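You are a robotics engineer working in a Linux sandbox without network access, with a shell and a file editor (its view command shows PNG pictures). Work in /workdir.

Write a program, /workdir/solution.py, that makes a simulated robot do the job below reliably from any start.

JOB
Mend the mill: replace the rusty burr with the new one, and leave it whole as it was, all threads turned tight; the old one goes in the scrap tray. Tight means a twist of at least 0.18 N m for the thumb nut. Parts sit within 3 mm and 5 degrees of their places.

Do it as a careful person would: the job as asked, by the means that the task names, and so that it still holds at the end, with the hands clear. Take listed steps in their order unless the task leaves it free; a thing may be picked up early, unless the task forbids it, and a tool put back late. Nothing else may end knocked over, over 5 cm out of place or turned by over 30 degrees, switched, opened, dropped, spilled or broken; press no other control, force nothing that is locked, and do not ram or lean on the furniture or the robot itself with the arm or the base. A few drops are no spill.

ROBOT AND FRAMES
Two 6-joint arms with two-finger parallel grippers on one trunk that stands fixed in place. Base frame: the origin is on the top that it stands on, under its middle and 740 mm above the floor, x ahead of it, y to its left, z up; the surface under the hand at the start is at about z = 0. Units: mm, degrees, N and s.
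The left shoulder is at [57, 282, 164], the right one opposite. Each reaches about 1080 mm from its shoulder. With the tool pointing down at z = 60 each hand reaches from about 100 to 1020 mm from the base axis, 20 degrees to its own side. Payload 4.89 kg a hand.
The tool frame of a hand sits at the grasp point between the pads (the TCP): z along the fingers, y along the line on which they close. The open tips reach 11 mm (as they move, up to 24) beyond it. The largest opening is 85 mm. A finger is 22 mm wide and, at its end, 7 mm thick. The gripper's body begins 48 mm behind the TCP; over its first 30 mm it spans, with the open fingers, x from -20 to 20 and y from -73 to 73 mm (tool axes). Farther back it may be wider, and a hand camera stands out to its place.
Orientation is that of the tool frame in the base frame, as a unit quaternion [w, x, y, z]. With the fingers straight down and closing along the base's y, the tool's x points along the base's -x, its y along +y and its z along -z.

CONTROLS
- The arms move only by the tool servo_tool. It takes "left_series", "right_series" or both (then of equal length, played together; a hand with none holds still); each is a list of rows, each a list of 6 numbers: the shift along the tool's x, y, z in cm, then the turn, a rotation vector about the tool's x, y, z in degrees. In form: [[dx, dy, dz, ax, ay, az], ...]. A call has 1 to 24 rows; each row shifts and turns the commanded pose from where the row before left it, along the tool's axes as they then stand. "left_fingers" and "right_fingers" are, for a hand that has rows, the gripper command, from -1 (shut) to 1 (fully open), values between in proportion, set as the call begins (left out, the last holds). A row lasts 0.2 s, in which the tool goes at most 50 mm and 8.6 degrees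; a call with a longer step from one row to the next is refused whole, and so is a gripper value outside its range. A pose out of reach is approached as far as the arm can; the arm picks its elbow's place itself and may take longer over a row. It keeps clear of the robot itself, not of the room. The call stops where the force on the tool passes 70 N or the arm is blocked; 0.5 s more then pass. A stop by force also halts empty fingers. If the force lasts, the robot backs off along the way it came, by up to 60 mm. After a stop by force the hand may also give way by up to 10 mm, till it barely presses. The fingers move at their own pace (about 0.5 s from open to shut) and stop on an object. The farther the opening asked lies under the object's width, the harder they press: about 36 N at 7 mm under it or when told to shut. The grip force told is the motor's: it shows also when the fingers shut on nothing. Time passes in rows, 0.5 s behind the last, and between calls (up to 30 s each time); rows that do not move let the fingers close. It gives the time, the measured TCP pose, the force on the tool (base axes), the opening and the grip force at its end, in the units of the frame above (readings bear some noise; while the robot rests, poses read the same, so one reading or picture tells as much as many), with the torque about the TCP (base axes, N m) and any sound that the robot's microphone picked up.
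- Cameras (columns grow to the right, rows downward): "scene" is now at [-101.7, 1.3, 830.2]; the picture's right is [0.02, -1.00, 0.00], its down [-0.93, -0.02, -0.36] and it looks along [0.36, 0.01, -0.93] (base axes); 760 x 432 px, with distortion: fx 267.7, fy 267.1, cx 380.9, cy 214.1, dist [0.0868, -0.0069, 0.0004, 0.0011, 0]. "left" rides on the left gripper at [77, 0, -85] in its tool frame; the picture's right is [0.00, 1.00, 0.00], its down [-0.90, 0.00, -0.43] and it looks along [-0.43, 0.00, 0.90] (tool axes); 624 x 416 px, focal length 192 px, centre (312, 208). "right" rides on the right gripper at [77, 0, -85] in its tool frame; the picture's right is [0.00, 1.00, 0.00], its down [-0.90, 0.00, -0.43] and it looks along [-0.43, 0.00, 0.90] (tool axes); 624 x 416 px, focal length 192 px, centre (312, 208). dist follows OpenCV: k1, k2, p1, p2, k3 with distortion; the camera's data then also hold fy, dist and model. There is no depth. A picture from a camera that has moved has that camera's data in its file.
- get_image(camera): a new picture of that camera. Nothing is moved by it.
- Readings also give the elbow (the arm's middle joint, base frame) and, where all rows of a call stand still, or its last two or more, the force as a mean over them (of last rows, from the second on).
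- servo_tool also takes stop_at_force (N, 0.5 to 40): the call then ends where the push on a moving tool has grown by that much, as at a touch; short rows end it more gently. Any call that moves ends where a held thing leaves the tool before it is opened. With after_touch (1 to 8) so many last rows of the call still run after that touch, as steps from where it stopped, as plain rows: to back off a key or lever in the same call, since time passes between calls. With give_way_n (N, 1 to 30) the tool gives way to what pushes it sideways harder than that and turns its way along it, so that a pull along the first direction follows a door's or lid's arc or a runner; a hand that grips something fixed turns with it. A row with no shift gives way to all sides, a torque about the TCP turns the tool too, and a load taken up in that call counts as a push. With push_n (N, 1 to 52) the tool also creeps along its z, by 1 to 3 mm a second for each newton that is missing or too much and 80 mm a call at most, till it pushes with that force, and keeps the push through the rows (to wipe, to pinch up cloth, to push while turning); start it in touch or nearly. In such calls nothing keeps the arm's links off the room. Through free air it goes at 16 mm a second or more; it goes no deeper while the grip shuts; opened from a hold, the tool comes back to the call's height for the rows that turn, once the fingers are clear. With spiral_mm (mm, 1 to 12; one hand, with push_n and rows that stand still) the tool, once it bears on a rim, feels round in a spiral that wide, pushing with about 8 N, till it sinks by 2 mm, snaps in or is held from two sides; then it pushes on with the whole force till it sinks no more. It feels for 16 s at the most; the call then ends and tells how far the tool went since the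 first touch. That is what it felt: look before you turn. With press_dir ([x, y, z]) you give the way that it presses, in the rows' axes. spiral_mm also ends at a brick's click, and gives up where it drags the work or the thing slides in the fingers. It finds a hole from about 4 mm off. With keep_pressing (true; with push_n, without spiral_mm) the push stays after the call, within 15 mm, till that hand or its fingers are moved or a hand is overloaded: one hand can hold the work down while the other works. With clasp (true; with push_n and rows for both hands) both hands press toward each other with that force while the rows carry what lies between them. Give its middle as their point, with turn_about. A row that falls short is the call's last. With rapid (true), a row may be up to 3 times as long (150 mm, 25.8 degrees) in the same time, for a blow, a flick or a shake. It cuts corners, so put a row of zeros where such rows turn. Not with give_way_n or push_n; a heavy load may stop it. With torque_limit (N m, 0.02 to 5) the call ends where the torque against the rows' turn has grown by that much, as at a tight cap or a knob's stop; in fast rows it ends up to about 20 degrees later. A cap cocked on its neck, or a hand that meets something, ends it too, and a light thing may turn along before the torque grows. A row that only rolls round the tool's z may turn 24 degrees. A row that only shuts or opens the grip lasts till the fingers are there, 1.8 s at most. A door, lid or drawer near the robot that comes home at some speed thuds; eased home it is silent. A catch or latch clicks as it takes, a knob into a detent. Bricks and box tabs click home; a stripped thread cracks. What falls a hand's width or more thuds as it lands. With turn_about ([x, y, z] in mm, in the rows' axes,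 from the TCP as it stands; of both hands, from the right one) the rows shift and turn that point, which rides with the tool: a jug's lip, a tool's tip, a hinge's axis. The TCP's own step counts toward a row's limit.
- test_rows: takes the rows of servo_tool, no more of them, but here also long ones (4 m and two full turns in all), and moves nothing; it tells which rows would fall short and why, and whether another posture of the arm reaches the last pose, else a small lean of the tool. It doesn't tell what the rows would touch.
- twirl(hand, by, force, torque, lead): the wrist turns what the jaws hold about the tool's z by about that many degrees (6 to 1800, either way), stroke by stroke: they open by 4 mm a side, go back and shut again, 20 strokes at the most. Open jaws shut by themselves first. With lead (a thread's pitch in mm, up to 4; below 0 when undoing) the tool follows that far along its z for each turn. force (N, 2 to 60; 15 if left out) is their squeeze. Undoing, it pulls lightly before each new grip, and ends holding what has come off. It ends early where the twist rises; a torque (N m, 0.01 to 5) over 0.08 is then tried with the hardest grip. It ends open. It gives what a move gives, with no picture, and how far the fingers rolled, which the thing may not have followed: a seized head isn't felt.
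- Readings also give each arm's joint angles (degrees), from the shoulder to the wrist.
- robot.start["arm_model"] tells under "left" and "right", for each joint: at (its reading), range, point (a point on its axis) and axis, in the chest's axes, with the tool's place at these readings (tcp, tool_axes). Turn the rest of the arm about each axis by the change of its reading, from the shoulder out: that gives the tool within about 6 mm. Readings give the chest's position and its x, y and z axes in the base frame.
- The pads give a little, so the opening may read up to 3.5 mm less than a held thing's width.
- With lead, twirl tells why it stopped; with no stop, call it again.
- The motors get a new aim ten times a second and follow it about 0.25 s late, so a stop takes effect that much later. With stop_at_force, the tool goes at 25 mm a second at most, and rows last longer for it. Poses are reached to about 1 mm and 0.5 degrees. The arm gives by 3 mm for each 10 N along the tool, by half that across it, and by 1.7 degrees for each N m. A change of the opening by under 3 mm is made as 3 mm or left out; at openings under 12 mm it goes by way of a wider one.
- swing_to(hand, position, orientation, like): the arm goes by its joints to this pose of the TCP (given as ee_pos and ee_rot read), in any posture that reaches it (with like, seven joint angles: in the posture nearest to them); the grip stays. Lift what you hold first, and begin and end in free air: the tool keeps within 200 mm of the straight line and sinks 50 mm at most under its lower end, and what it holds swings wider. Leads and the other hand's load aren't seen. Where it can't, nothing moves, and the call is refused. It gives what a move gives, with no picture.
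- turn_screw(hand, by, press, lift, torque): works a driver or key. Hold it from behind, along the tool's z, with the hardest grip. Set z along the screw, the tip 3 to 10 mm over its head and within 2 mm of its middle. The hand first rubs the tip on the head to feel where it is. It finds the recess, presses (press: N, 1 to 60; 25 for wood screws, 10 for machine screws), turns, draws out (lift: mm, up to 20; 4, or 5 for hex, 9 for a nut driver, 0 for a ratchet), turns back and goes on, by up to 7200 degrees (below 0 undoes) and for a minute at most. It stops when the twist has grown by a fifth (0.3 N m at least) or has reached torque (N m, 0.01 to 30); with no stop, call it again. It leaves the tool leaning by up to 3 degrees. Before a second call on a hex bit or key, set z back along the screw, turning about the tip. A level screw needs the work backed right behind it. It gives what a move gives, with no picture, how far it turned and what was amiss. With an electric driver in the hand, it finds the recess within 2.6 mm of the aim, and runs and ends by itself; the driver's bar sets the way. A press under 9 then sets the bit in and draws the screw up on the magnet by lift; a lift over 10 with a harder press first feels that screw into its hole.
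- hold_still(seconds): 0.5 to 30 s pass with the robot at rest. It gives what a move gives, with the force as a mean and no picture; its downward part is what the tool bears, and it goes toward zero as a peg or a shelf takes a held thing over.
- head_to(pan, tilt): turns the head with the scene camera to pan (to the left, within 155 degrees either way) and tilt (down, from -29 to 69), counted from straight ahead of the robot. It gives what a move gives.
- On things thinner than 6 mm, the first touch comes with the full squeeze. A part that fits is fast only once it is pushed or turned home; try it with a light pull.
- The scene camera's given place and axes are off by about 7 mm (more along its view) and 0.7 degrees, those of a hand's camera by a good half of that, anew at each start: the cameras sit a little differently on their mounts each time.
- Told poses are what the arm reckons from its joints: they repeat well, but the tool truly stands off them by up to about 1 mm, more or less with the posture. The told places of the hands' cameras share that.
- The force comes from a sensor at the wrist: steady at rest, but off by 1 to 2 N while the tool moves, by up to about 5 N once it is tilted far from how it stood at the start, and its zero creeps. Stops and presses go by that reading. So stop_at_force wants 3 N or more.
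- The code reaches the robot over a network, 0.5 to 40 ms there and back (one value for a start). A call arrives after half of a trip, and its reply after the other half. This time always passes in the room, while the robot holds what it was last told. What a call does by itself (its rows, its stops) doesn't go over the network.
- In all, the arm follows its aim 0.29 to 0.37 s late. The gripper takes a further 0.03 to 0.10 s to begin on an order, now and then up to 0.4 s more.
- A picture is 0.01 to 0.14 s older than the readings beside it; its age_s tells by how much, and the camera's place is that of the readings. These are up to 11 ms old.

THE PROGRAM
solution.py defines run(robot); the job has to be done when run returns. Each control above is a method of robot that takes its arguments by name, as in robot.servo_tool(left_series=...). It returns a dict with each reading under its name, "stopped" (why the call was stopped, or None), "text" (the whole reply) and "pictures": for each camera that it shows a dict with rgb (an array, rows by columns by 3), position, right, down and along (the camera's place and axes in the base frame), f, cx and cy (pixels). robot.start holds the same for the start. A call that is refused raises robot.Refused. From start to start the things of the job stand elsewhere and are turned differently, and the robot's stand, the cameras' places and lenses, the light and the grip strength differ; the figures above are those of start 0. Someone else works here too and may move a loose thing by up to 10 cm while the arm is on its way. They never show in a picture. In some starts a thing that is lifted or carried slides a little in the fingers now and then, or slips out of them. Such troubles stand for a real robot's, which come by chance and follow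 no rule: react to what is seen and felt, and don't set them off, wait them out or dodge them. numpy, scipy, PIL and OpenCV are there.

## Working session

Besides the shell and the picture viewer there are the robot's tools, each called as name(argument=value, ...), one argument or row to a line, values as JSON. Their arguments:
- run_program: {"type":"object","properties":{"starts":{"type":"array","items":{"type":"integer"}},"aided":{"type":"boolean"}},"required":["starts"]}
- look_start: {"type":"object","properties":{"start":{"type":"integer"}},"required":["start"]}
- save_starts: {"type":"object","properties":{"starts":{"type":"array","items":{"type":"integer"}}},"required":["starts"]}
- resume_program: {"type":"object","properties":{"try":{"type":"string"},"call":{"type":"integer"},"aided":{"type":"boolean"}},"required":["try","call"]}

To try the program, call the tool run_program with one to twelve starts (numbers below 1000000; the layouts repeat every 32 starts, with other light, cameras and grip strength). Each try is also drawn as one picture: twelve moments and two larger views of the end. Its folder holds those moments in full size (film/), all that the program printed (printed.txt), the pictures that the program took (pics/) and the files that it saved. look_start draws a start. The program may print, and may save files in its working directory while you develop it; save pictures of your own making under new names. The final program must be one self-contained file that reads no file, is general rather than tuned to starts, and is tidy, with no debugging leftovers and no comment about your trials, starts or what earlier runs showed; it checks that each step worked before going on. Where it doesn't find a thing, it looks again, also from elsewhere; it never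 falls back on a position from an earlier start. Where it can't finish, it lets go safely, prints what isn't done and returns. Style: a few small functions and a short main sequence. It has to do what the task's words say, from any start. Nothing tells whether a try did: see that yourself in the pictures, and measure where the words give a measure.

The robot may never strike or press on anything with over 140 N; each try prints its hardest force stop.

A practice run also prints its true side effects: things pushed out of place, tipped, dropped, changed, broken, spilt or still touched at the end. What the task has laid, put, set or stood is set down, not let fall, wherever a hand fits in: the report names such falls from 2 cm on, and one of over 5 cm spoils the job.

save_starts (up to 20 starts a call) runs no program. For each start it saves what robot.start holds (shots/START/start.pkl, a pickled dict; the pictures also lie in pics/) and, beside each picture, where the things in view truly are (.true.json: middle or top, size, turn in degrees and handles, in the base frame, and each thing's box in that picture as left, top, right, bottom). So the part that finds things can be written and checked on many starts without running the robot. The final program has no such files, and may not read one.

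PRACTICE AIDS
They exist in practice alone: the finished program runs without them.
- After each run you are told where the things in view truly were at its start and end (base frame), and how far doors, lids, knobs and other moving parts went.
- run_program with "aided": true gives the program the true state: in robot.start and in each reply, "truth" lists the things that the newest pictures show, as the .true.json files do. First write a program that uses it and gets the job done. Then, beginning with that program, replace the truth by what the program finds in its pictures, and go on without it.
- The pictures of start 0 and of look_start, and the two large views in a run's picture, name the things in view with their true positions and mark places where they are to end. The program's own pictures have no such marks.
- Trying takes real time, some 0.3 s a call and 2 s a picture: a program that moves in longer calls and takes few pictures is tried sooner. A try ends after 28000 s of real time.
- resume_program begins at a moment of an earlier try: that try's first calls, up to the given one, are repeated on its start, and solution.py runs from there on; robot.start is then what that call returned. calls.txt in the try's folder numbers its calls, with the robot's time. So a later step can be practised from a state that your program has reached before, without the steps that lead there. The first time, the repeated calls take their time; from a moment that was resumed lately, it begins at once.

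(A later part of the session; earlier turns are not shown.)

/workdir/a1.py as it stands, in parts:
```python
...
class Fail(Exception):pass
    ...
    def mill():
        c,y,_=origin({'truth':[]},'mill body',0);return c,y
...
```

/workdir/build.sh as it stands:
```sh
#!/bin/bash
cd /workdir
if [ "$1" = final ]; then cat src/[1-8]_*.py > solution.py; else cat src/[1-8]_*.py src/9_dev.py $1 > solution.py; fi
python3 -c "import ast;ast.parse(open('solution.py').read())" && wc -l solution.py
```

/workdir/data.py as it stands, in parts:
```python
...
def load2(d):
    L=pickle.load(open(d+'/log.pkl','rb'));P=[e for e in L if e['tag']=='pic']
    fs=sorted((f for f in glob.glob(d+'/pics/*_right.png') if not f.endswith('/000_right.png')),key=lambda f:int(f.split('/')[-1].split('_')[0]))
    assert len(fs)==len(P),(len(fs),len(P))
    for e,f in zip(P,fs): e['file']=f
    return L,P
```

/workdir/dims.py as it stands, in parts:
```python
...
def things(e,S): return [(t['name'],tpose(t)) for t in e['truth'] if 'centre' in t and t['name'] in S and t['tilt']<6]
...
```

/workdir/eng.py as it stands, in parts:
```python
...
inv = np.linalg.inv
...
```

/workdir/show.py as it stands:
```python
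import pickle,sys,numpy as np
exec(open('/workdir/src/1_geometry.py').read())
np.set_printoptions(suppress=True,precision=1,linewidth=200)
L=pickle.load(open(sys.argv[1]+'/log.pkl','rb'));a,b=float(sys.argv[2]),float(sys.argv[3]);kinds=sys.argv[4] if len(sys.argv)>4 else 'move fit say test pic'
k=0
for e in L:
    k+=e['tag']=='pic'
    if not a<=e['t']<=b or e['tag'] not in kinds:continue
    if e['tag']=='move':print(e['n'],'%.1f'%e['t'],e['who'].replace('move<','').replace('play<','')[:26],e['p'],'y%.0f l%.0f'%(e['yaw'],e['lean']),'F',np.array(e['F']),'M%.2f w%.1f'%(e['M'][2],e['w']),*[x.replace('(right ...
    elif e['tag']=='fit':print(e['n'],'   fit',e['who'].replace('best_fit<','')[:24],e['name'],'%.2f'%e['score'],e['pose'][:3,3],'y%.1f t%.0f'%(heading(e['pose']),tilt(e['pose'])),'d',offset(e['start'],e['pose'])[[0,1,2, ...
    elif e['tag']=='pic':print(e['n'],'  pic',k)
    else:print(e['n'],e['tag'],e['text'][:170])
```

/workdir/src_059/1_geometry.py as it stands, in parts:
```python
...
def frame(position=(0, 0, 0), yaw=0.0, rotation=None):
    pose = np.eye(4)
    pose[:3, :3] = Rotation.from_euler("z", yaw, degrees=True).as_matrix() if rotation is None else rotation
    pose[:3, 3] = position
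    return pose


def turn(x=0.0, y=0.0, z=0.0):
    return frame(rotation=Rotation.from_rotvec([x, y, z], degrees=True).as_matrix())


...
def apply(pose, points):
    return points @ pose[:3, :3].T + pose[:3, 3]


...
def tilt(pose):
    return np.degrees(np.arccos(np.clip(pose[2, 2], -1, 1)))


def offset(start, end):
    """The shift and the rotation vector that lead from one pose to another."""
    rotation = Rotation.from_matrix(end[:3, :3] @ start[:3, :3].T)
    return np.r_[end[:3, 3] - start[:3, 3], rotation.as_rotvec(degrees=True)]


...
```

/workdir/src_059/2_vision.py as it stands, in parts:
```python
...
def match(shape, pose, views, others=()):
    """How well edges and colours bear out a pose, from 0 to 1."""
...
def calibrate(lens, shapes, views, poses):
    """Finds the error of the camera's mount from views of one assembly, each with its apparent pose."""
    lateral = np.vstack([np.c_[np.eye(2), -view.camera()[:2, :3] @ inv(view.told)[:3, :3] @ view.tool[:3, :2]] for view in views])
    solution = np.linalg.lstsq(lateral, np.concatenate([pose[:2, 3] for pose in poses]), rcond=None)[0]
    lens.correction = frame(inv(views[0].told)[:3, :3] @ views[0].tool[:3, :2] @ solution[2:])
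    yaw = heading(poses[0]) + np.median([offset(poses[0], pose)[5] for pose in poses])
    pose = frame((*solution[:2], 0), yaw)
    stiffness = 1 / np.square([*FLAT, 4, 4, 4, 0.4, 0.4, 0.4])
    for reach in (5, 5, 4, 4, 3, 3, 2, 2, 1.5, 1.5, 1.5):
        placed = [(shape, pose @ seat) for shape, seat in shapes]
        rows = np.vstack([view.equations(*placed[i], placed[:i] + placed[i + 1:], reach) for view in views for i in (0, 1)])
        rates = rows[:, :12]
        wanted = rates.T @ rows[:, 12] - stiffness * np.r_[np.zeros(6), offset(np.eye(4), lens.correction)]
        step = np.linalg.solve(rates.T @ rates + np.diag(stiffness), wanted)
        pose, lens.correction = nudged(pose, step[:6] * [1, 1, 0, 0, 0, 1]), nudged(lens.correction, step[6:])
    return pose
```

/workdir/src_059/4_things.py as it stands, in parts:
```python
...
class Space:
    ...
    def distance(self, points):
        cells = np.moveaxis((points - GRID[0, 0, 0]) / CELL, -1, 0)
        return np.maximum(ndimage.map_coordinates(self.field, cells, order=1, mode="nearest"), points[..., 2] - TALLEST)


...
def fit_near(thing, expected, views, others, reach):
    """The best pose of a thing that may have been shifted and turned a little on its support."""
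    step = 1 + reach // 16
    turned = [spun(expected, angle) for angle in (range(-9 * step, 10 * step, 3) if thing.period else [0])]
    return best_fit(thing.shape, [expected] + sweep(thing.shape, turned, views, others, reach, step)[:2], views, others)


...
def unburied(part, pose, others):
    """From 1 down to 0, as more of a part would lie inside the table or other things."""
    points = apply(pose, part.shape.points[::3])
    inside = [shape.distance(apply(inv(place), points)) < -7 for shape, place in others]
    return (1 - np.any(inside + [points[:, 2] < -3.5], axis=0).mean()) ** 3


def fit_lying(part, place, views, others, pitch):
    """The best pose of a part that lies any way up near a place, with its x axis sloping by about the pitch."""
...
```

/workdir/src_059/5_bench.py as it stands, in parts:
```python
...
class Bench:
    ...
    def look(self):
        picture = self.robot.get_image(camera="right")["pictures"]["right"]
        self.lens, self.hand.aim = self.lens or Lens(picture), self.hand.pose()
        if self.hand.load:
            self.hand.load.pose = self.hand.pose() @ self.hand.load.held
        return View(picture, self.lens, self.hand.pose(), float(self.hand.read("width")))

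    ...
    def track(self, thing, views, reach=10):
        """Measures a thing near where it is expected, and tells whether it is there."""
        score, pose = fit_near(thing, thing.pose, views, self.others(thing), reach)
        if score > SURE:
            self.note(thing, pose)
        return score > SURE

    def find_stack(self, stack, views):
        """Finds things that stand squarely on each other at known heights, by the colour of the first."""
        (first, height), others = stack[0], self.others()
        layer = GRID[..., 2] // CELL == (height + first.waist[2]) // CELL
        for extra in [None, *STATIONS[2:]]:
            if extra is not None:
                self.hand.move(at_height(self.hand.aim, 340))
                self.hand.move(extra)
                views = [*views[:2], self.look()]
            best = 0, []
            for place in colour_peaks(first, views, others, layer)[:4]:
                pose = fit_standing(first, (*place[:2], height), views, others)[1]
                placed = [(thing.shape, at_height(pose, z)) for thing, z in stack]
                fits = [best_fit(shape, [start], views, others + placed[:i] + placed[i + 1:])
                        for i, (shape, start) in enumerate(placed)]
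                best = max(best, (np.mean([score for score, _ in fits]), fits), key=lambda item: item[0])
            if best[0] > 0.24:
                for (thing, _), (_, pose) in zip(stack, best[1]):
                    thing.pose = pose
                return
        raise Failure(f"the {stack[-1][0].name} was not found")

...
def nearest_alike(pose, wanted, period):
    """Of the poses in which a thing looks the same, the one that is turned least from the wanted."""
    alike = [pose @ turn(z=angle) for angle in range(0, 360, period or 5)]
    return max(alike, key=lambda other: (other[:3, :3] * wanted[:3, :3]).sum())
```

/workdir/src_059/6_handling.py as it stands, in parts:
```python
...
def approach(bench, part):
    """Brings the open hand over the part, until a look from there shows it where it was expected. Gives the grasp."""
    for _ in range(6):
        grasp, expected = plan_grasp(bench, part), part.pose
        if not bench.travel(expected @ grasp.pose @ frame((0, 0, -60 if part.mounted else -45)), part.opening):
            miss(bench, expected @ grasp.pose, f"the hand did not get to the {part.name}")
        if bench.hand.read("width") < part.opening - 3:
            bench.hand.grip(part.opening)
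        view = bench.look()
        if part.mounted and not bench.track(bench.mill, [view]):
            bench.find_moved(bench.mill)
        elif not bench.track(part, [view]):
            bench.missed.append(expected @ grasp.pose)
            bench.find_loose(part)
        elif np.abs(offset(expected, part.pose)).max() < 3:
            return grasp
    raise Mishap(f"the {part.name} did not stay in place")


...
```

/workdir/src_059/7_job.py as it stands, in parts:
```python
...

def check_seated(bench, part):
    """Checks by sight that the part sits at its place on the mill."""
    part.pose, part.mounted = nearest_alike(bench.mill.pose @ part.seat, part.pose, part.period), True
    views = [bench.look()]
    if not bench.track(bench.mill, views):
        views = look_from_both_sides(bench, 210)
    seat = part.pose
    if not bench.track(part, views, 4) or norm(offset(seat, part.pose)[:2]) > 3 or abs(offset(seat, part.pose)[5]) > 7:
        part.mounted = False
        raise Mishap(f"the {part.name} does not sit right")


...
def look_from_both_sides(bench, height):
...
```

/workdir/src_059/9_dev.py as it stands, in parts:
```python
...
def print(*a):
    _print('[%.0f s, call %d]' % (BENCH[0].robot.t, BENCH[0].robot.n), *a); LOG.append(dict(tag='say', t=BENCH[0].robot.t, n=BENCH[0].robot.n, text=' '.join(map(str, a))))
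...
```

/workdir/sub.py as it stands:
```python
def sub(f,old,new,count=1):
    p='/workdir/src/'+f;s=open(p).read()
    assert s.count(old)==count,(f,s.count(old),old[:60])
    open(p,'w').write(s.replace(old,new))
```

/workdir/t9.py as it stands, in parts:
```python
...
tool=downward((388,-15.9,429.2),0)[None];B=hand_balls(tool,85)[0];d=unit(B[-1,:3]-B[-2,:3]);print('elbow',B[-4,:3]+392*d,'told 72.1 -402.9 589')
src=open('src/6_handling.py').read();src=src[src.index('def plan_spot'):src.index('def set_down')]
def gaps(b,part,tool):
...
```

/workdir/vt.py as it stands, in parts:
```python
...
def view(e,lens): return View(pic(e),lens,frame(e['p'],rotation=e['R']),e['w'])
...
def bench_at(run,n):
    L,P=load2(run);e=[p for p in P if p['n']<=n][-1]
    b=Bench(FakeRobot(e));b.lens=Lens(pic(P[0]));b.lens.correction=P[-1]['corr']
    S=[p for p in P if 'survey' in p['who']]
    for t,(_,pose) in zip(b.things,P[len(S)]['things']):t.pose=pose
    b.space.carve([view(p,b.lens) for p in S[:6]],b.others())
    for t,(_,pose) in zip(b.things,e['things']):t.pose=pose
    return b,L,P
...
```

```bash
cd /workdir && grep -E '^[0-9]+ 0' f5.txt | awk '{printf "%s:%s/%s(%s,%s) ", $1,$2,$3,$7,$8} END{print NR}'
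```

```text
12:0.597/0.597(0.1,0.1) 10:0.756/0.756(-5.1,-5.1) 16:0.677/0.678(-1.8,-1.8) 22:0.721/0.721(1.6,1.6) 24:0.719/0.720(-2.9,-2.9) 25:0.662/0.661(-3.2,-3.3) 26:0.569/0.569(-3.7,-3.7) 27:0.707/0.710(10.9,11.1) 29:0.573/0.573(-2.9,-2.9) 30:0.682/0.685(-7.3,-7.4) 31:0.656/0.657(2.6,2.6) 0:0.775/0.775(-6.3,-6.3) 13:0.590/0.591(3.7,3.7) 17:0.617/0.618(-3.2,-3.2) 19:0.550/0.552(7.4,7.5) 23:0.704/0.705(-10.8,-10.8) 28:0.628/0.628(-4.8,-4.9) 3:0.736/0.736(5.7,5.7) 6:0.585/0.585(0.5,0.5) 8:0.592/0.591(1.8,1.8) 32:0.631/0.632(6.3,6.3) 33:0.703/0.702(2.7,2.7) 34:0.753/0.753(3.4,3.4) 35:0.684/0.684(-4.5,-4.5) 36:0.629/0.630(0.8,0.8) 37:0.703/0.703(0.1,0.1) 38:0.553/0.554(0.3,0.3) 39:0.640/0.640(3.2,3.2) 40:0.714/0.714(1.8,1.8) 41:0.707/0.707(-4.6,-4.7) 43:0.749/0.749(3.6,3.6) 44:0.765/0.766(-3.1,-3.1) 48:0.735/0.736(-4.9,-5.1) 45:0.726/0.726(5.0,5.0) 50:0.789/0.789(1.7,1.7) 51:0.707/0.707(-4.9,-4.9) 52:0.729/0.729(3.5,3.5) 54:0.607/0.607(4.9,4.9) 62:0.709/0.715(0.0,-0.0) 65:0.712/0.724(6.0,6.1) 70:0.579/0.580(9.0,9.1) 75:0.626/0.627(-0.2,-0.2) 117:0.613/0.613(-7.4,-7.4) 149:0.600/0.600(-0.8,-0.8) 181:0.718/0.718(7.6,7.6) 85:0.771/0.771(-2.7,-2.7) 42:0.685/0.685(1.2,1.2) 61:0.621/0.622(-4.6,-4.6) 64:0.599/0.598(-1.3,-1.3) 66:0.704/0.704(4.1,4.1) 73:0.687/0.687(1.1,1.1) 76:0.645/0.645(8.4,8.5) 83:0.689/0.688(1.5,1.6) 84:0.777/0.779(1.9,2.0) 46:0.646/0.646(4.1,4.1) 47:0.725/0.725(7.2,7.2) 49:0.751/0.751(-0.6,-0.6) 55:0.686/0.697(-5.0,-5.0) 56:0.721/0.721(-1.7,-1.7) 57:0.684/0.684(-0.8,-0.8) 58:0.753/0.753(-5.9,-5.9) 59:0.711/0.711(-10.1,-10.2) 60:0.721/0.721(-0.2,-0.2) 208:0.044/0.044(0.5,-0.4) 202:0.072/0.077(2.5,5.1) 211:0.126/0.134(1.0,2.9) 213:0.088/0.088(4.9,6.1) 217:0.527/0.527(2.6,2.5) 225:0.590/0.715(8.9,11.8) 69
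```

```bash
cd /workdir && cat > e4.py <<'EOF'
from sub import sub
sub('2_vision.py', 'for reach in (5, 5, 4, 4, 3, 3, 2, 2, 1.5, 1.5, 1.5):', 'for reach in np.geomspace(6, 1.5, 36):')
sub('4_things.py', '''    """From 1 down to 0, as more of a part would lie inside the table or other things."""
''', '''    """From 1 down to 0, as more of a part would lie inside the table or other things, or in the place of its twin."""
    if any(shape is part.shape and shape.distance(apply(inv(place) @ pose, part.waist[None])) < 0 for shape, place in others):
        return 0
''')
sub('5_bench.py', '''    def find_stack(self, stack, views):
''', '''    def check_side(self, part, views):
        """Turns the pose of a loose nut or burr over, if the pictures show it standing on its other end."""
        if part.period <= 90 and not part.mounted and abs(tilt(part.pose) - 90) > 85:
            others, middle = self.others(part), part.shape.middle
            score, pose = fit_near(part, part.pose @ frame(middle) @ turn(y=180) @ frame(-middle), views, others, 10)
            if score > match(part.shape, part.pose, views, others) + 0.03:
                part.pose = pose

    def find_stack(self, stack, views):
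''')
sub('6_handling.py', '''        elif np.abs(offset(expected, part.pose)).max() < 3:
            return grasp
''', '''        else:
            bench.check_side(part, [view])
            if np.abs(offset(expected, part.pose)).max() < 3:
                return grasp
''')
sub('7_job.py', '''def check_seated(bench, part):
    """Checks by sight that the part sits at its place on the mill."""
    part.pose, part.mounted = nearest_alike(bench.mill.pose @ part.seat, part.pose, part.period), True
    views = [bench.look()]
    if not bench.track(bench.mill, views):
        views = look_from_both_sides(bench, 210)
    seat = part.pose
    if not bench.track(part, views, 4) or norm(offset(seat, part.pose)[:2]) > 3 or abs(offset(seat, part.pose)[5]) > 7:
        part.mounted = False
''', '''def sits_right(bench, part, views):
    seat = part.pose = nearest_alike(bench.mill.pose @ part.seat, part.pose, part.period)
    return bench.track(part, views, 4) and norm(offset(seat, part.pose)[:2]) < 3 and abs(offset(seat, part.pose)[5]) < 7


def check_seated(bench, part):
    """Checks by sight that the part sits at its place on the mill, from both sides if one look leaves a doubt."""
    part.pose, part.mounted = nearest_alike(bench.mill.pose @ part.seat, part.pose, part.period), True
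    views = [bench.look()]
    if bench.track(bench.mill, views) and sits_right(bench, part, views):
        return
    if not sits_right(bench, part, look_from_both_sides(bench, 210)):
        part.mounted = False
''')
EOF
python3 e4.py && ./build.sh && cat > f6.py <<'EOF'
from vt import *
run='runs/062_start217'
L,P=load2(run)
# twin confusion
b,_,_=bench_at(run,523);V=[view(p,b.lens) for p in P if p['n']<=523][-3:]
nut=[n for n in b.nuts if n.pose is None][0]
s,p=fit_lying(nut,np.array([194,37,118.]),V,b.others(),0);print('twin',round(s,2),p[:3,3].round(),round(tilt(p)))
# upside down
b,_,_=bench_at(run,397);V=[view(p,b.lens) for p in P if p['n']==397]
nut=min(b.nuts,key=lambda n:n.pose[2,3]);print(b.track(nut,V));b.check_side(nut,V);print(nut.pose[:3,3].round(1),tilt(nut.pose))
EOF
python3 f6.py
```

```text
1566 solution.py
twin 0.08 [174.  20.  30.] 167
True
[208.2 237.4  20. ] 179.9999942094254
```

```bash
cd /workdir && cat x2.py && cat ck.py
```

```text
_play=Hand.play;_seen={};_rng=[]
def play(self,rows,opening=None,**options):
    if not _rng:_rng.append(np.random.default_rng(int(abs(self.robot.start['right_ee_pos'][1])*10)+SEED))
    r=_rng[0];part=self.load
    if part and not options and len(rows)>=4 and np.abs(np.array(rows)[:,:2]).sum()>3:
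        f=sys._getframe();fin=None
        while f:
            if f.f_code.co_name=='bring':fin=f.f_locals['finish'].__name__
            f=f.f_back
        key=(id(part),fin)
        if key not in _seen:
            _seen[key]=1
            if r.random()<CHANCE:
                k=r.integers(1,len(rows)-1);self.load=None
                _play(self,rows[:k],opening);_play(self,rows[k:k+1],85);print('DROP',part.name,self.aim[:3,3].round());self.load=part
                return _play(self,STILL*2,0)
    return _play(self,rows,opening,**options)
Hand.play=play;SEED=1;CHANCE=0.55
from vt import *
for r in sys.argv[1:]:
    L=pickle.load(open(r+'/log.pkl','rb'));out=[]
    for i,e in enumerate(L):
        if e['tag']=='fit' and 'fit_crank' in e['who'] and 'track' not in e['who']:
            pc=[x for x in L[:i] if x['tag']=='pic'][-1]
            if not pc['truth']:out.append('%.1f'%tilt(e['pose']));continue
            t=true(pc,'mill crank')[0];m=true(pc,'mill body')[0];mill=pc['things'][0][1]
            out.append('%.1f/%d(y%.1f/%d)'%(tilt(e['pose']),t['tilt'],heading(e['pose'])-heading(mill),t['yaw']-m['yaw']))
    print(r[-7:],*out)
```

```bash
cd /workdir && sed -e 's/r.random()<CHANCE/r.random()<(0.7 if part.name=="thumb nut" else 0.2)/' -e 's/SEED=1/SEED=7/' x2.py > x7.py && ./build.sh x7.py && cp -r src src_063
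```

```text
1584 solution.py
```

run_program(
  starts=[300,301,302,303,304,305,306,307],
  aided=true,
)

```text
start 300: the program ran to its end; ended at 1196 s after 655 calls; force stops 0; side effects: none; picture: runs/063_start300/film.png
truly, at the start (base frame, mm): mill body middle [268.0, 43.0, 58.0], turned -81.0 degrees; new burr middle [285.0, -165.0, 31.0], turned -93.0 degrees; cone shaft middle [268.0, 43.0, 113.0], turned -81.0 degrees; red hopper middle [268.0, 43.0, 121.0], turned -81.0 degrees; mill crank middle [274.0, 4.0, 164.0], turned -81.0 degrees; thumb nut middle [258.0, 108.0, 114.0], turned -81.0 degrees; thumb nut middle [278.0, -22.0, 114.0], turned -81.0 degrees; rusty burr middle [268.0, 43.0, 89.0], turned -81.0 degrees; scrap tray top [251.0, 299.0, 4.0], turned -108.0 degrees; leaflet middle [503.0, 160.0, 133.0], turned -104.0 degrees; scrap tray middle [251.0, 299.0, 14.0], turned -108.0 degrees; maple block middle [285.0, -165.0, 10.0], turned -93.0 degrees
truly, at the end (base frame, mm): mill body middle [267.0, 43.0, 58.0], turned -81.0 degrees; new burr middle [267.0, 43.0, 89.0], turned -170.0 degrees; cone shaft middle [267.0, 42.0, 113.0], turned -81.0 degrees; red hopper middle [267.0, 42.0, 121.0], turned -82.0 degrees; mill crank middle [274.0, 3.0, 163.0], turned -81.0 degrees; thumb nut middle [257.0, 108.0, 114.0], turned -174.0 degrees; thumb nut middle [277.0, -23.0, 114.0], turned 1.0 degrees; rusty burr middle [246.0, 315.0, 15.0], turned -13.0 degrees; scrap tray top [256.0, 313.0, 4.0], turned -103.0 degrees; leaflet middle [503.0, 160.0, 133.0], turned -104.0 degrees; maple block middle [285.0, -165.0, 10.0], turned -93.0 degrees; scrap tray middle [256.0, 313.0, 14.0], turned -103.0 degrees
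[354 s, call 182] DROP rusty burr [256. 233. 222.]
[356 s, call 183] Trying again: the rusty burr slipped out of the fingers.
[704 s, call 376] DROP thumb nut [237.  92. 182.]
[705 s, call 377] Trying again: the thumb nut slipped out of the fingers.
[961 s, call 502] DROP crank [218. 136. 206.]
[963 s, call 503] Trying again: the crank slipped out of the fingers.
[1192 s, call 654] The mill is mended.

start 301: the program ran to its end; ended at 1606 s after 834 calls; force stops 0; side effects: mill burr old was dropped, not set down; mill nut1 was dropped, not set down; mill nut0 was dropped, not set down; picture: runs/063_start301/film.png
truly, at the start (base frame, mm): mill body middle [170.0, 39.0, 58.0], turned -73.0 degrees; new burr middle [208.0, -198.0, 31.0], turned -74.0 degrees; cone shaft middle [171.0, 39.0, 113.0], turned -73.0 degrees; red hopper middle [170.0, 39.0, 121.0], turned -73.0 degrees; mill crank middle [182.0, 2.0, 164.0], turned -73.0 degrees; thumb nut middle [151.0, 102.0, 114.0], turned -73.0 degrees; thumb nut middle [190.0, -24.0, 114.0], turned -73.0 degrees; rusty burr middle [170.0, 39.0, 89.0], turned -73.0 degrees; scrap tray top [189.0, 244.0, 4.0], turned -71.0 degrees; press lever middle [375.0, -541.0, 19.0], turned -90.0 degrees; maple block middle [208.0, -198.0, 10.0], turned -74.0 degrees; hinge pin middle [232.0, -437.0, 21.0], turned -90.0 degrees; pin rest middle [235.0, -465.0, 11.0], turned -90.0 degrees; leaflet middle [445.0, 142.0, 133.0], turned -72.0 degrees; scrap tray middle [189.0, 244.0, 14.0], turned -71.0 degrees
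truly, at the end (base frame, mm): mill body middle [170.0, 38.0, 58.0], turned -73.0 degrees; new burr middle [170.0, 38.0, 89.0], turned 107.0 degrees; cone shaft middle [170.0, 37.0, 113.0], turned -71.0 degrees; red hopper middle [171.0, 37.0, 121.0], turned -73.0 degrees; mill crank middle [183.0, 0.0, 163.0], turned -71.0 degrees; thumb nut middle [150.0, 101.0, 114.0], turned -96.0 degrees; thumb nut middle [190.0, -25.0, 114.0], turned 20.0 degrees; rusty burr middle [182.0, 230.0, 15.0], turned 110.0 degrees; scrap tray top [191.0, 233.0, 4.0], turned -70.0 degrees; scrap tray middle [191.0, 233.0, 14.0], turned -70.0 degrees; leaflet middle [447.0, 142.0, 133.0], turned -73.0 degrees; maple block middle [208.0, -198.0, 10.0], turned -74.0 degrees
[177 s, call 89] DROP thumb nut [ 332. -129.  172.]
[178 s, call 90] Trying again: the thumb nut slipped out of the fingers.
[395 s, call 209] DROP thumb nut [162. 103. 172.]
[397 s, call 210] Trying again: the thumb nut slipped out of the fingers.
[490 s, call 251] Trying again: the thumb nut did not stay where it was put.
[661 s, call 350] DROP rusty burr [188. 225. 222.]
[663 s, call 351] Trying again: the rusty burr slipped out of the fingers.
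[740 s, call 378] Trying again: the fingers met something on their way to the rusty burr.
[826 s, call 410] Trying again: the fingers met something on their way to the rusty burr.
[1064 s, call 544] DROP thumb nut [190. -25. 161.]
[1065 s, call 545] Trying again: the thumb nut slipped out of the fingers.
[1351 s, call 708] DROP thumb nut [203.  51. 202.]
[1353 s, call 709] Trying again: the thumb nut slipped out of the fingers.
[1602 s, call 833] The mill is mended.

start 302: the program ran to its end; ended at 994 s after 579 calls; force stops 0; side effects: mill nut1 was dropped, not set down; mill hopper was dropped, not set down; mill nut0 was dropped, not set down; picture: runs/063_start302/film.png
truly, at the start (base frame, mm): mill body middle [258.0, 77.0, 58.0], turned -84.0 degrees; new burr middle [237.0, -152.0, 31.0], turned -117.0 degrees; cone shaft middle [258.0, 77.0, 113.0], turned -84.0 degrees; red hopper middle [258.0, 77.0, 121.0], turned -84.0 degrees; mill crank middle [262.0, 38.0, 164.0], turned -84.0 degrees; thumb nut middle [250.0, 143.0, 114.0], turned -84.0 degrees; thumb nut middle [265.0, 12.0, 114.0], turned -84.0 degrees; rusty burr middle [258.0, 77.0, 89.0], turned -84.0 degrees; scrap tray top [227.0, 271.0, 4.0], turned -78.0 degrees; leaflet middle [479.0, 30.0, 133.0], turned -89.0 degrees; scrap tray middle [227.0, 271.0, 14.0], turned -78.0 degrees
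truly, at the end (base frame, mm): mill body middle [257.0, 77.0, 58.0], turned -84.0 degrees; new burr middle [257.0, 77.0, 89.0], turned -175.0 degrees; cone shaft middle [257.0, 77.0, 113.0], turned -84.0 degrees; red hopper middle [257.0, 77.0, 121.0], turned -84.0 degrees; mill crank middle [107.0, 136.0, 18.0], turned 180.0 degrees; thumb nut middle [61.0, 4.0, 13.0], turned 164.0 degrees; thumb nut middle [265.0, 11.0, 114.0], turned -92.0 degrees; rusty burr middle [217.0, 290.0, 15.0], turned 19.0 degrees; scrap tray top [224.0, 293.0, 4.0], turned -70.0 degrees; maple block middle [237.0, -152.0, 10.0], turned -117.0 degrees; scrap tray middle [224.0, 293.0, 14.0], turned -70.0 degrees; leaflet middle [480.0, 30.0, 133.0], turned -89.0 degrees
[299 s, call 141] DROP thumb nut [282. 244. 162.]
[301 s, call 142] Trying again: the thumb nut slipped out of the fingers.
[458 s, call 230] Trying again: the hopper slipped out of the fingers.
[717 s, call 375] DROP thumb nut [295. -50. 162.]
[718 s, call 376] Trying again: the thumb nut slipped out of the fingers.
[911 s, call 464] DROP thumb nut [256. 105. 212.]
[913 s, call 465] Trying again: the thumb nut slipped out of the fingers.
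[981 s, call 575] Stopped: there is no room for the thumb nut. Not done: tightening a thumb nut, squaring the shaft, fitting the crank, leaving the tray in its place.

start 303: the program ran to its end; ended at 480 s after 177 calls; force stops 0; side effects: mill nut1 on the floor; picture: runs/063_start303/film.png
truly, at the start (base frame, mm): mill body middle [274.0, 66.0, 58.0], turned -94.0 degrees; new burr middle [233.0, -152.0, 31.0], turned -72.0 degrees; cone shaft middle [274.0, 66.0, 113.0], turned -94.0 degrees; red hopper middle [274.0, 66.0, 121.0], turned -94.0 degrees; mill crank middle [271.0, 27.0, 164.0], turned -94.0 degrees; thumb nut middle [279.0, 132.0, 114.0], turned -94.0 degrees; thumb nut middle [269.0, 0.0, 114.0], turned -94.0 degrees; rusty burr middle [274.0, 66.0, 89.0], turned -94.0 degrees; scrap tray top [287.0, 270.0, 4.0], turned -65.0 degrees; teal lunch box middle [600.0, 90.0, 609.0], turned -90.0 degrees; foil burrito middle [555.0, 370.0, 602.0], turned 0.0 degrees; bamboo tray middle [600.0, 410.0, 585.0], turned 0.0 degrees; foil burrito middle [555.0, 295.0, 602.0], turned 0.0 degrees; green pot lid middle [600.0, 456.0, 590.0], turned 90.0 degrees; red salsa pot middle [524.0, 540.0, 604.0], turned 90.0 degrees; grey drying tray middle [600.0, -230.0, 589.0], turned 0.0 degrees
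truly, at the end (base frame, mm): mill body middle [274.0, 65.0, 58.0], turned -95.0 degrees; new burr middle [233.0, -152.0, 31.0], turned -72.0 degrees; cone shaft middle [274.0, 66.0, 113.0], turned -95.0 degrees; red hopper middle [274.0, 65.0, 121.0], turned -95.0 degrees; mill crank middle [119.0, 135.0, 18.0], turned 180.0 degrees; thumb nut middle [279.0, 131.0, 114.0], turned -95.0 degrees; thumb nut middle [-201.0, 1232.0, -728.0], turned -23.0 degrees; rusty burr middle [274.0, 66.0, 89.0], turned -95.0 degrees; scrap tray top [287.0, 270.0, 4.0], turned -65.0 degrees; foil burrito middle [555.0, 295.0, 602.0], turned 0.0 degrees; foil burrito middle [555.0, 370.0, 602.0], turned 0.0 degrees; maple block middle [233.0, -152.0, 10.0], turned -72.0 degrees; scrap tray middle [287.0, 270.0, 14.0], turned -65.0 degrees; leaflet middle [525.0, 143.0, 133.0], turned -75.0 degrees; teal lunch box middle [600.0, 90.0, 609.0], turned -90.0 degrees; bamboo tray middle [600.0, 410.0, 585.0], turned 0.0 degrees
[179 s, call 82] Trying again: the thumb nut slipped out of the fingers.
[275 s, call 122] DROP thumb nut [192. -17. 161.]
[277 s, call 123] Trying again: the thumb nut slipped out of the fingers.
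[446 s, call 174] Stopped: the thumb nut lies where the hand cannot grip it. Not done: taking off a thumb nut, taking off a thumb nut, taking off the hopper, putting the rusty burr in the scrap tray, fitting the new burr, fitting the hopper, tightening a thumb nut, tightening a thumb nut, squaring the shaft, fitting the crank, leaving the tray in its place.

start 304: the program ran to its end; ended at 809 s after 426 calls; force stops 0; side effects: none; picture: runs/063_start304/film.png
truly, at the start (base frame, mm): mill body middle [169.0, 148.0, 58.0], turned -109.0 degrees; new burr middle [227.0, -122.0, 31.0], turned -74.0 degrees; cone shaft middle [169.0, 148.0, 113.0], turned -109.0 degrees; red hopper middle [169.0, 148.0, 121.0], turned -109.0 degrees; mill crank middle [157.0, 111.0, 164.0], turned -109.0 degrees; thumb nut middle [190.0, 211.0, 114.0], turned -109.0 degrees; thumb nut middle [148.0, 86.0, 114.0], turned -109.0 degrees; rusty burr middle [169.0, 148.0, 89.0], turned -109.0 degrees; scrap tray top [229.0, 366.0, 4.0], turned -76.0 degrees; leaflet middle [499.0, 138.0, 133.0], turned -83.0 degrees; scrap tray middle [229.0, 366.0, 14.0], turned -76.0 degrees
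truly, at the end (base frame, mm): mill body middle [169.0, 148.0, 58.0], turned -109.0 degrees; new burr middle [169.0, 148.0, 89.0], turned -18.0 degrees; cone shaft middle [169.0, 148.0, 113.0], turned -109.0 degrees; red hopper middle [169.0, 148.0, 121.0], turned -109.0 degrees; mill crank middle [156.0, 112.0, 164.0], turned -108.0 degrees; thumb nut middle [190.0, 210.0, 114.0], turned -110.0 degrees; thumb nut middle [148.0, 85.0, 114.0], turned -81.0 degrees; rusty burr middle [220.0, 364.0, 15.0], turned 13.0 degrees; scrap tray top [227.0, 366.0, 4.0], turned -76.0 degrees; scrap tray middle [227.0, 366.0, 14.0], turned -76.0 degrees; leaflet middle [499.0, 138.0, 133.0], turned -83.0 degrees; maple block middle [227.0, -122.0, 10.0], turned -74.0 degrees
[806 s, call 425] The mill is mended.

start 305: the program ran to its end; ended at 1342 s after 724 calls; force stops 0; side effects: none; picture: runs/063_start305/film.png
truly, at the start (base frame, mm): mill body middle [223.0, 47.0, 58.0], turned -79.0 degrees; new burr middle [283.0, -177.0, 31.0], turned -112.0 degrees; cone shaft middle [223.0, 47.0, 113.0], turned -79.0 degrees; red hopper middle [223.0, 47.0, 121.0], turned -79.0 degrees; mill crank middle [231.0, 9.0, 164.0], turned -79.0 degrees; thumb nut middle [210.0, 112.0, 114.0], turned -79.0 degrees; thumb nut middle [236.0, -17.0, 114.0], turned -79.0 degrees; rusty burr middle [223.0, 47.0, 89.0], turned -79.0 degrees; scrap tray top [207.0, 244.0, 4.0], turned -75.0 degrees; grey drying tray middle [600.0, -280.0, 589.0], turned 0.0 degrees; leaflet middle [495.0, 30.0, 133.0], turned -99.0 degrees; scrap tray middle [207.0, 244.0, 14.0], turned -75.0 degrees
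truly, at the end (base frame, mm): mill body middle [223.0, 47.0, 58.0], turned -78.0 degrees; new burr middle [223.0, 47.0, 89.0], turned -169.0 degrees; cone shaft middle [223.0, 46.0, 113.0], turned -77.0 degrees; red hopper middle [223.0, 46.0, 121.0], turned -78.0 degrees; mill crank middle [232.0, 8.0, 164.0], turned -77.0 degrees; thumb nut middle [209.0, 112.0, 114.0], turned 148.0 degrees; thumb nut middle [237.0, -18.0, 114.0], turned -84.0 degrees; rusty burr middle [198.0, 245.0, 15.0], turned 14.0 degrees; scrap tray top [205.0, 247.0, 4.0], turned -75.0 degrees; leaflet middle [495.0, 30.0, 133.0], turned -99.0 degrees; scrap tray middle [205.0, 247.0, 14.0], turned -75.0 degrees; maple block middle [283.0, -176.0, 10.0], turned -112.0 degrees
[287 s, call 142] DROP thumb nut [240. 180. 162.]
[288 s, call 143] Trying again: the thumb nut slipped out of the fingers.
[495 s, call 264] Trying again: the thumb nut slipped out of the fingers.
[638 s, call 341] Trying again: the hopper slipped out of the fingers.
[962 s, call 521] DROP thumb nut [208. 112. 211.]
[964 s, call 522] Trying again: the thumb nut slipped out of the fingers.
[1338 s, call 723] The mill is mended.

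start 306: the program ran to its end; ended at 1457 s after 821 calls; force stops 0; side effects: mill nut1 was dropped, not set down; mill nut0 was dropped, not set down; picture: runs/063_start306/film.png
truly, at the start (base frame, mm): mill body middle [208.0, 7.0, 58.0], turned -65.0 degrees; new burr middle [282.0, -211.0, 31.0], turned -73.0 degrees; cone shaft middle [208.0, 6.0, 113.0], turned -65.0 degrees; red hopper middle [208.0, 7.0, 121.0], turned -65.0 degrees; mill crank middle [225.0, -29.0, 164.0], turned -65.0 degrees; thumb nut middle [180.0, 66.0, 114.0], turned -65.0 degrees; thumb nut middle [237.0, -53.0, 114.0], turned -65.0 degrees; rusty burr middle [208.0, 7.0, 89.0], turned -65.0 degrees; scrap tray top [288.0, 236.0, 4.0], turned -110.0 degrees; leaflet middle [498.0, 114.0, 133.0], turned -86.0 degrees; scrap tray middle [288.0, 236.0, 14.0], turned -110.0 degrees; grey drying tray middle [600.0, -280.0, 589.0], turned 0.0 degrees; maple block middle [282.0, -211.0, 10.0], turned -73.0 degrees
truly, at the end (base frame, mm): mill body middle [207.0, 5.0, 58.0], turned -64.0 degrees; new burr middle [207.0, 5.0, 89.0], turned -65.0 degrees; cone shaft middle [207.0, 5.0, 113.0], turned -64.0 degrees; red hopper middle [207.0, 5.0, 121.0], turned -64.0 degrees; mill crank middle [225.0, -30.0, 164.0], turned -64.0 degrees; thumb nut middle [179.0, 65.0, 114.0], turned 54.0 degrees; thumb nut middle [236.0, -54.0, 114.0], turned -24.0 degrees; rusty burr middle [279.0, 239.0, 15.0], turned -19.0 degrees; scrap tray top [288.0, 236.0, 4.0], turned -110.0 degrees; maple block middle [282.0, -211.0, 10.0], turned -73.0 degrees; leaflet middle [498.0, 114.0, 133.0], turned -86.0 degrees; scrap tray middle [288.0, 236.0, 14.0], turned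 -110.0 degrees
[182 s, call 88] DROP thumb nut [290. -83. 172.]
[183 s, call 89] Trying again: the thumb nut slipped out of the fingers.
[428 s, call 226] DROP thumb nut [165. 195. 172.]
[430 s, call 227] Trying again: the thumb nut slipped out of the fingers.
[741 s, call 422] DROP thumb nut [237. -54. 162.]
[742 s, call 423] Trying again: the thumb nut slipped out of the fingers.
[992 s, call 555] DROP thumb nut [179.  65. 213.]
[994 s, call 556] Trying again: the thumb nut slipped out of the fingers.
[1134 s, call 638] Trying again: the fingers missed the thumb nut.
[1453 s, call 820] The mill is mended.

start 307: the program ran to its end; ended at 247 s after 110 calls; force stops 0; side effects: none; picture: runs/063_start307/film.png
truly, at the start (base frame, mm): mill body middle [181.0, 202.0, 58.0], turned -106.0 degrees; new burr middle [190.0, -38.0, 31.0], turned -84.0 degrees; cone shaft middle [181.0, 202.0, 113.0], turned -106.0 degrees; red hopper middle [181.0, 202.0, 121.0], turned -106.0 degrees; mill crank middle [171.0, 165.0, 164.0], turned -106.0 degrees; thumb nut middle [199.0, 266.0, 114.0], turned -106.0 degrees; thumb nut middle [164.0, 139.0, 114.0], turned -106.0 degrees; rusty burr middle [181.0, 202.0, 89.0], turned -106.0 degrees; scrap tray top [239.0, 403.0, 4.0], turned -78.0 degrees; leaflet middle [424.0, 177.0, 133.0], turned -93.0 degrees; scrap tray middle [239.0, 403.0, 14.0], turned -78.0 degrees
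truly, at the end (base frame, mm): 
[176 s, call 88] DROP thumb nut [135.  31. 162.]
[178 s, call 89] Trying again: the thumb nut slipped out of the fingers.
[213 s, call 107] Stopped: the thumb nut lies where the hand cannot grip it. Not done: taking off a thumb nut, taking off a thumb nut, taking off the hopper, putting the rusty burr in the scrap tray, fitting the new burr, fitting the hopper, tightening a thumb nut, tightening a thumb nut, squaring the shaft, fitting the crank, leaving the tray in its place.
```

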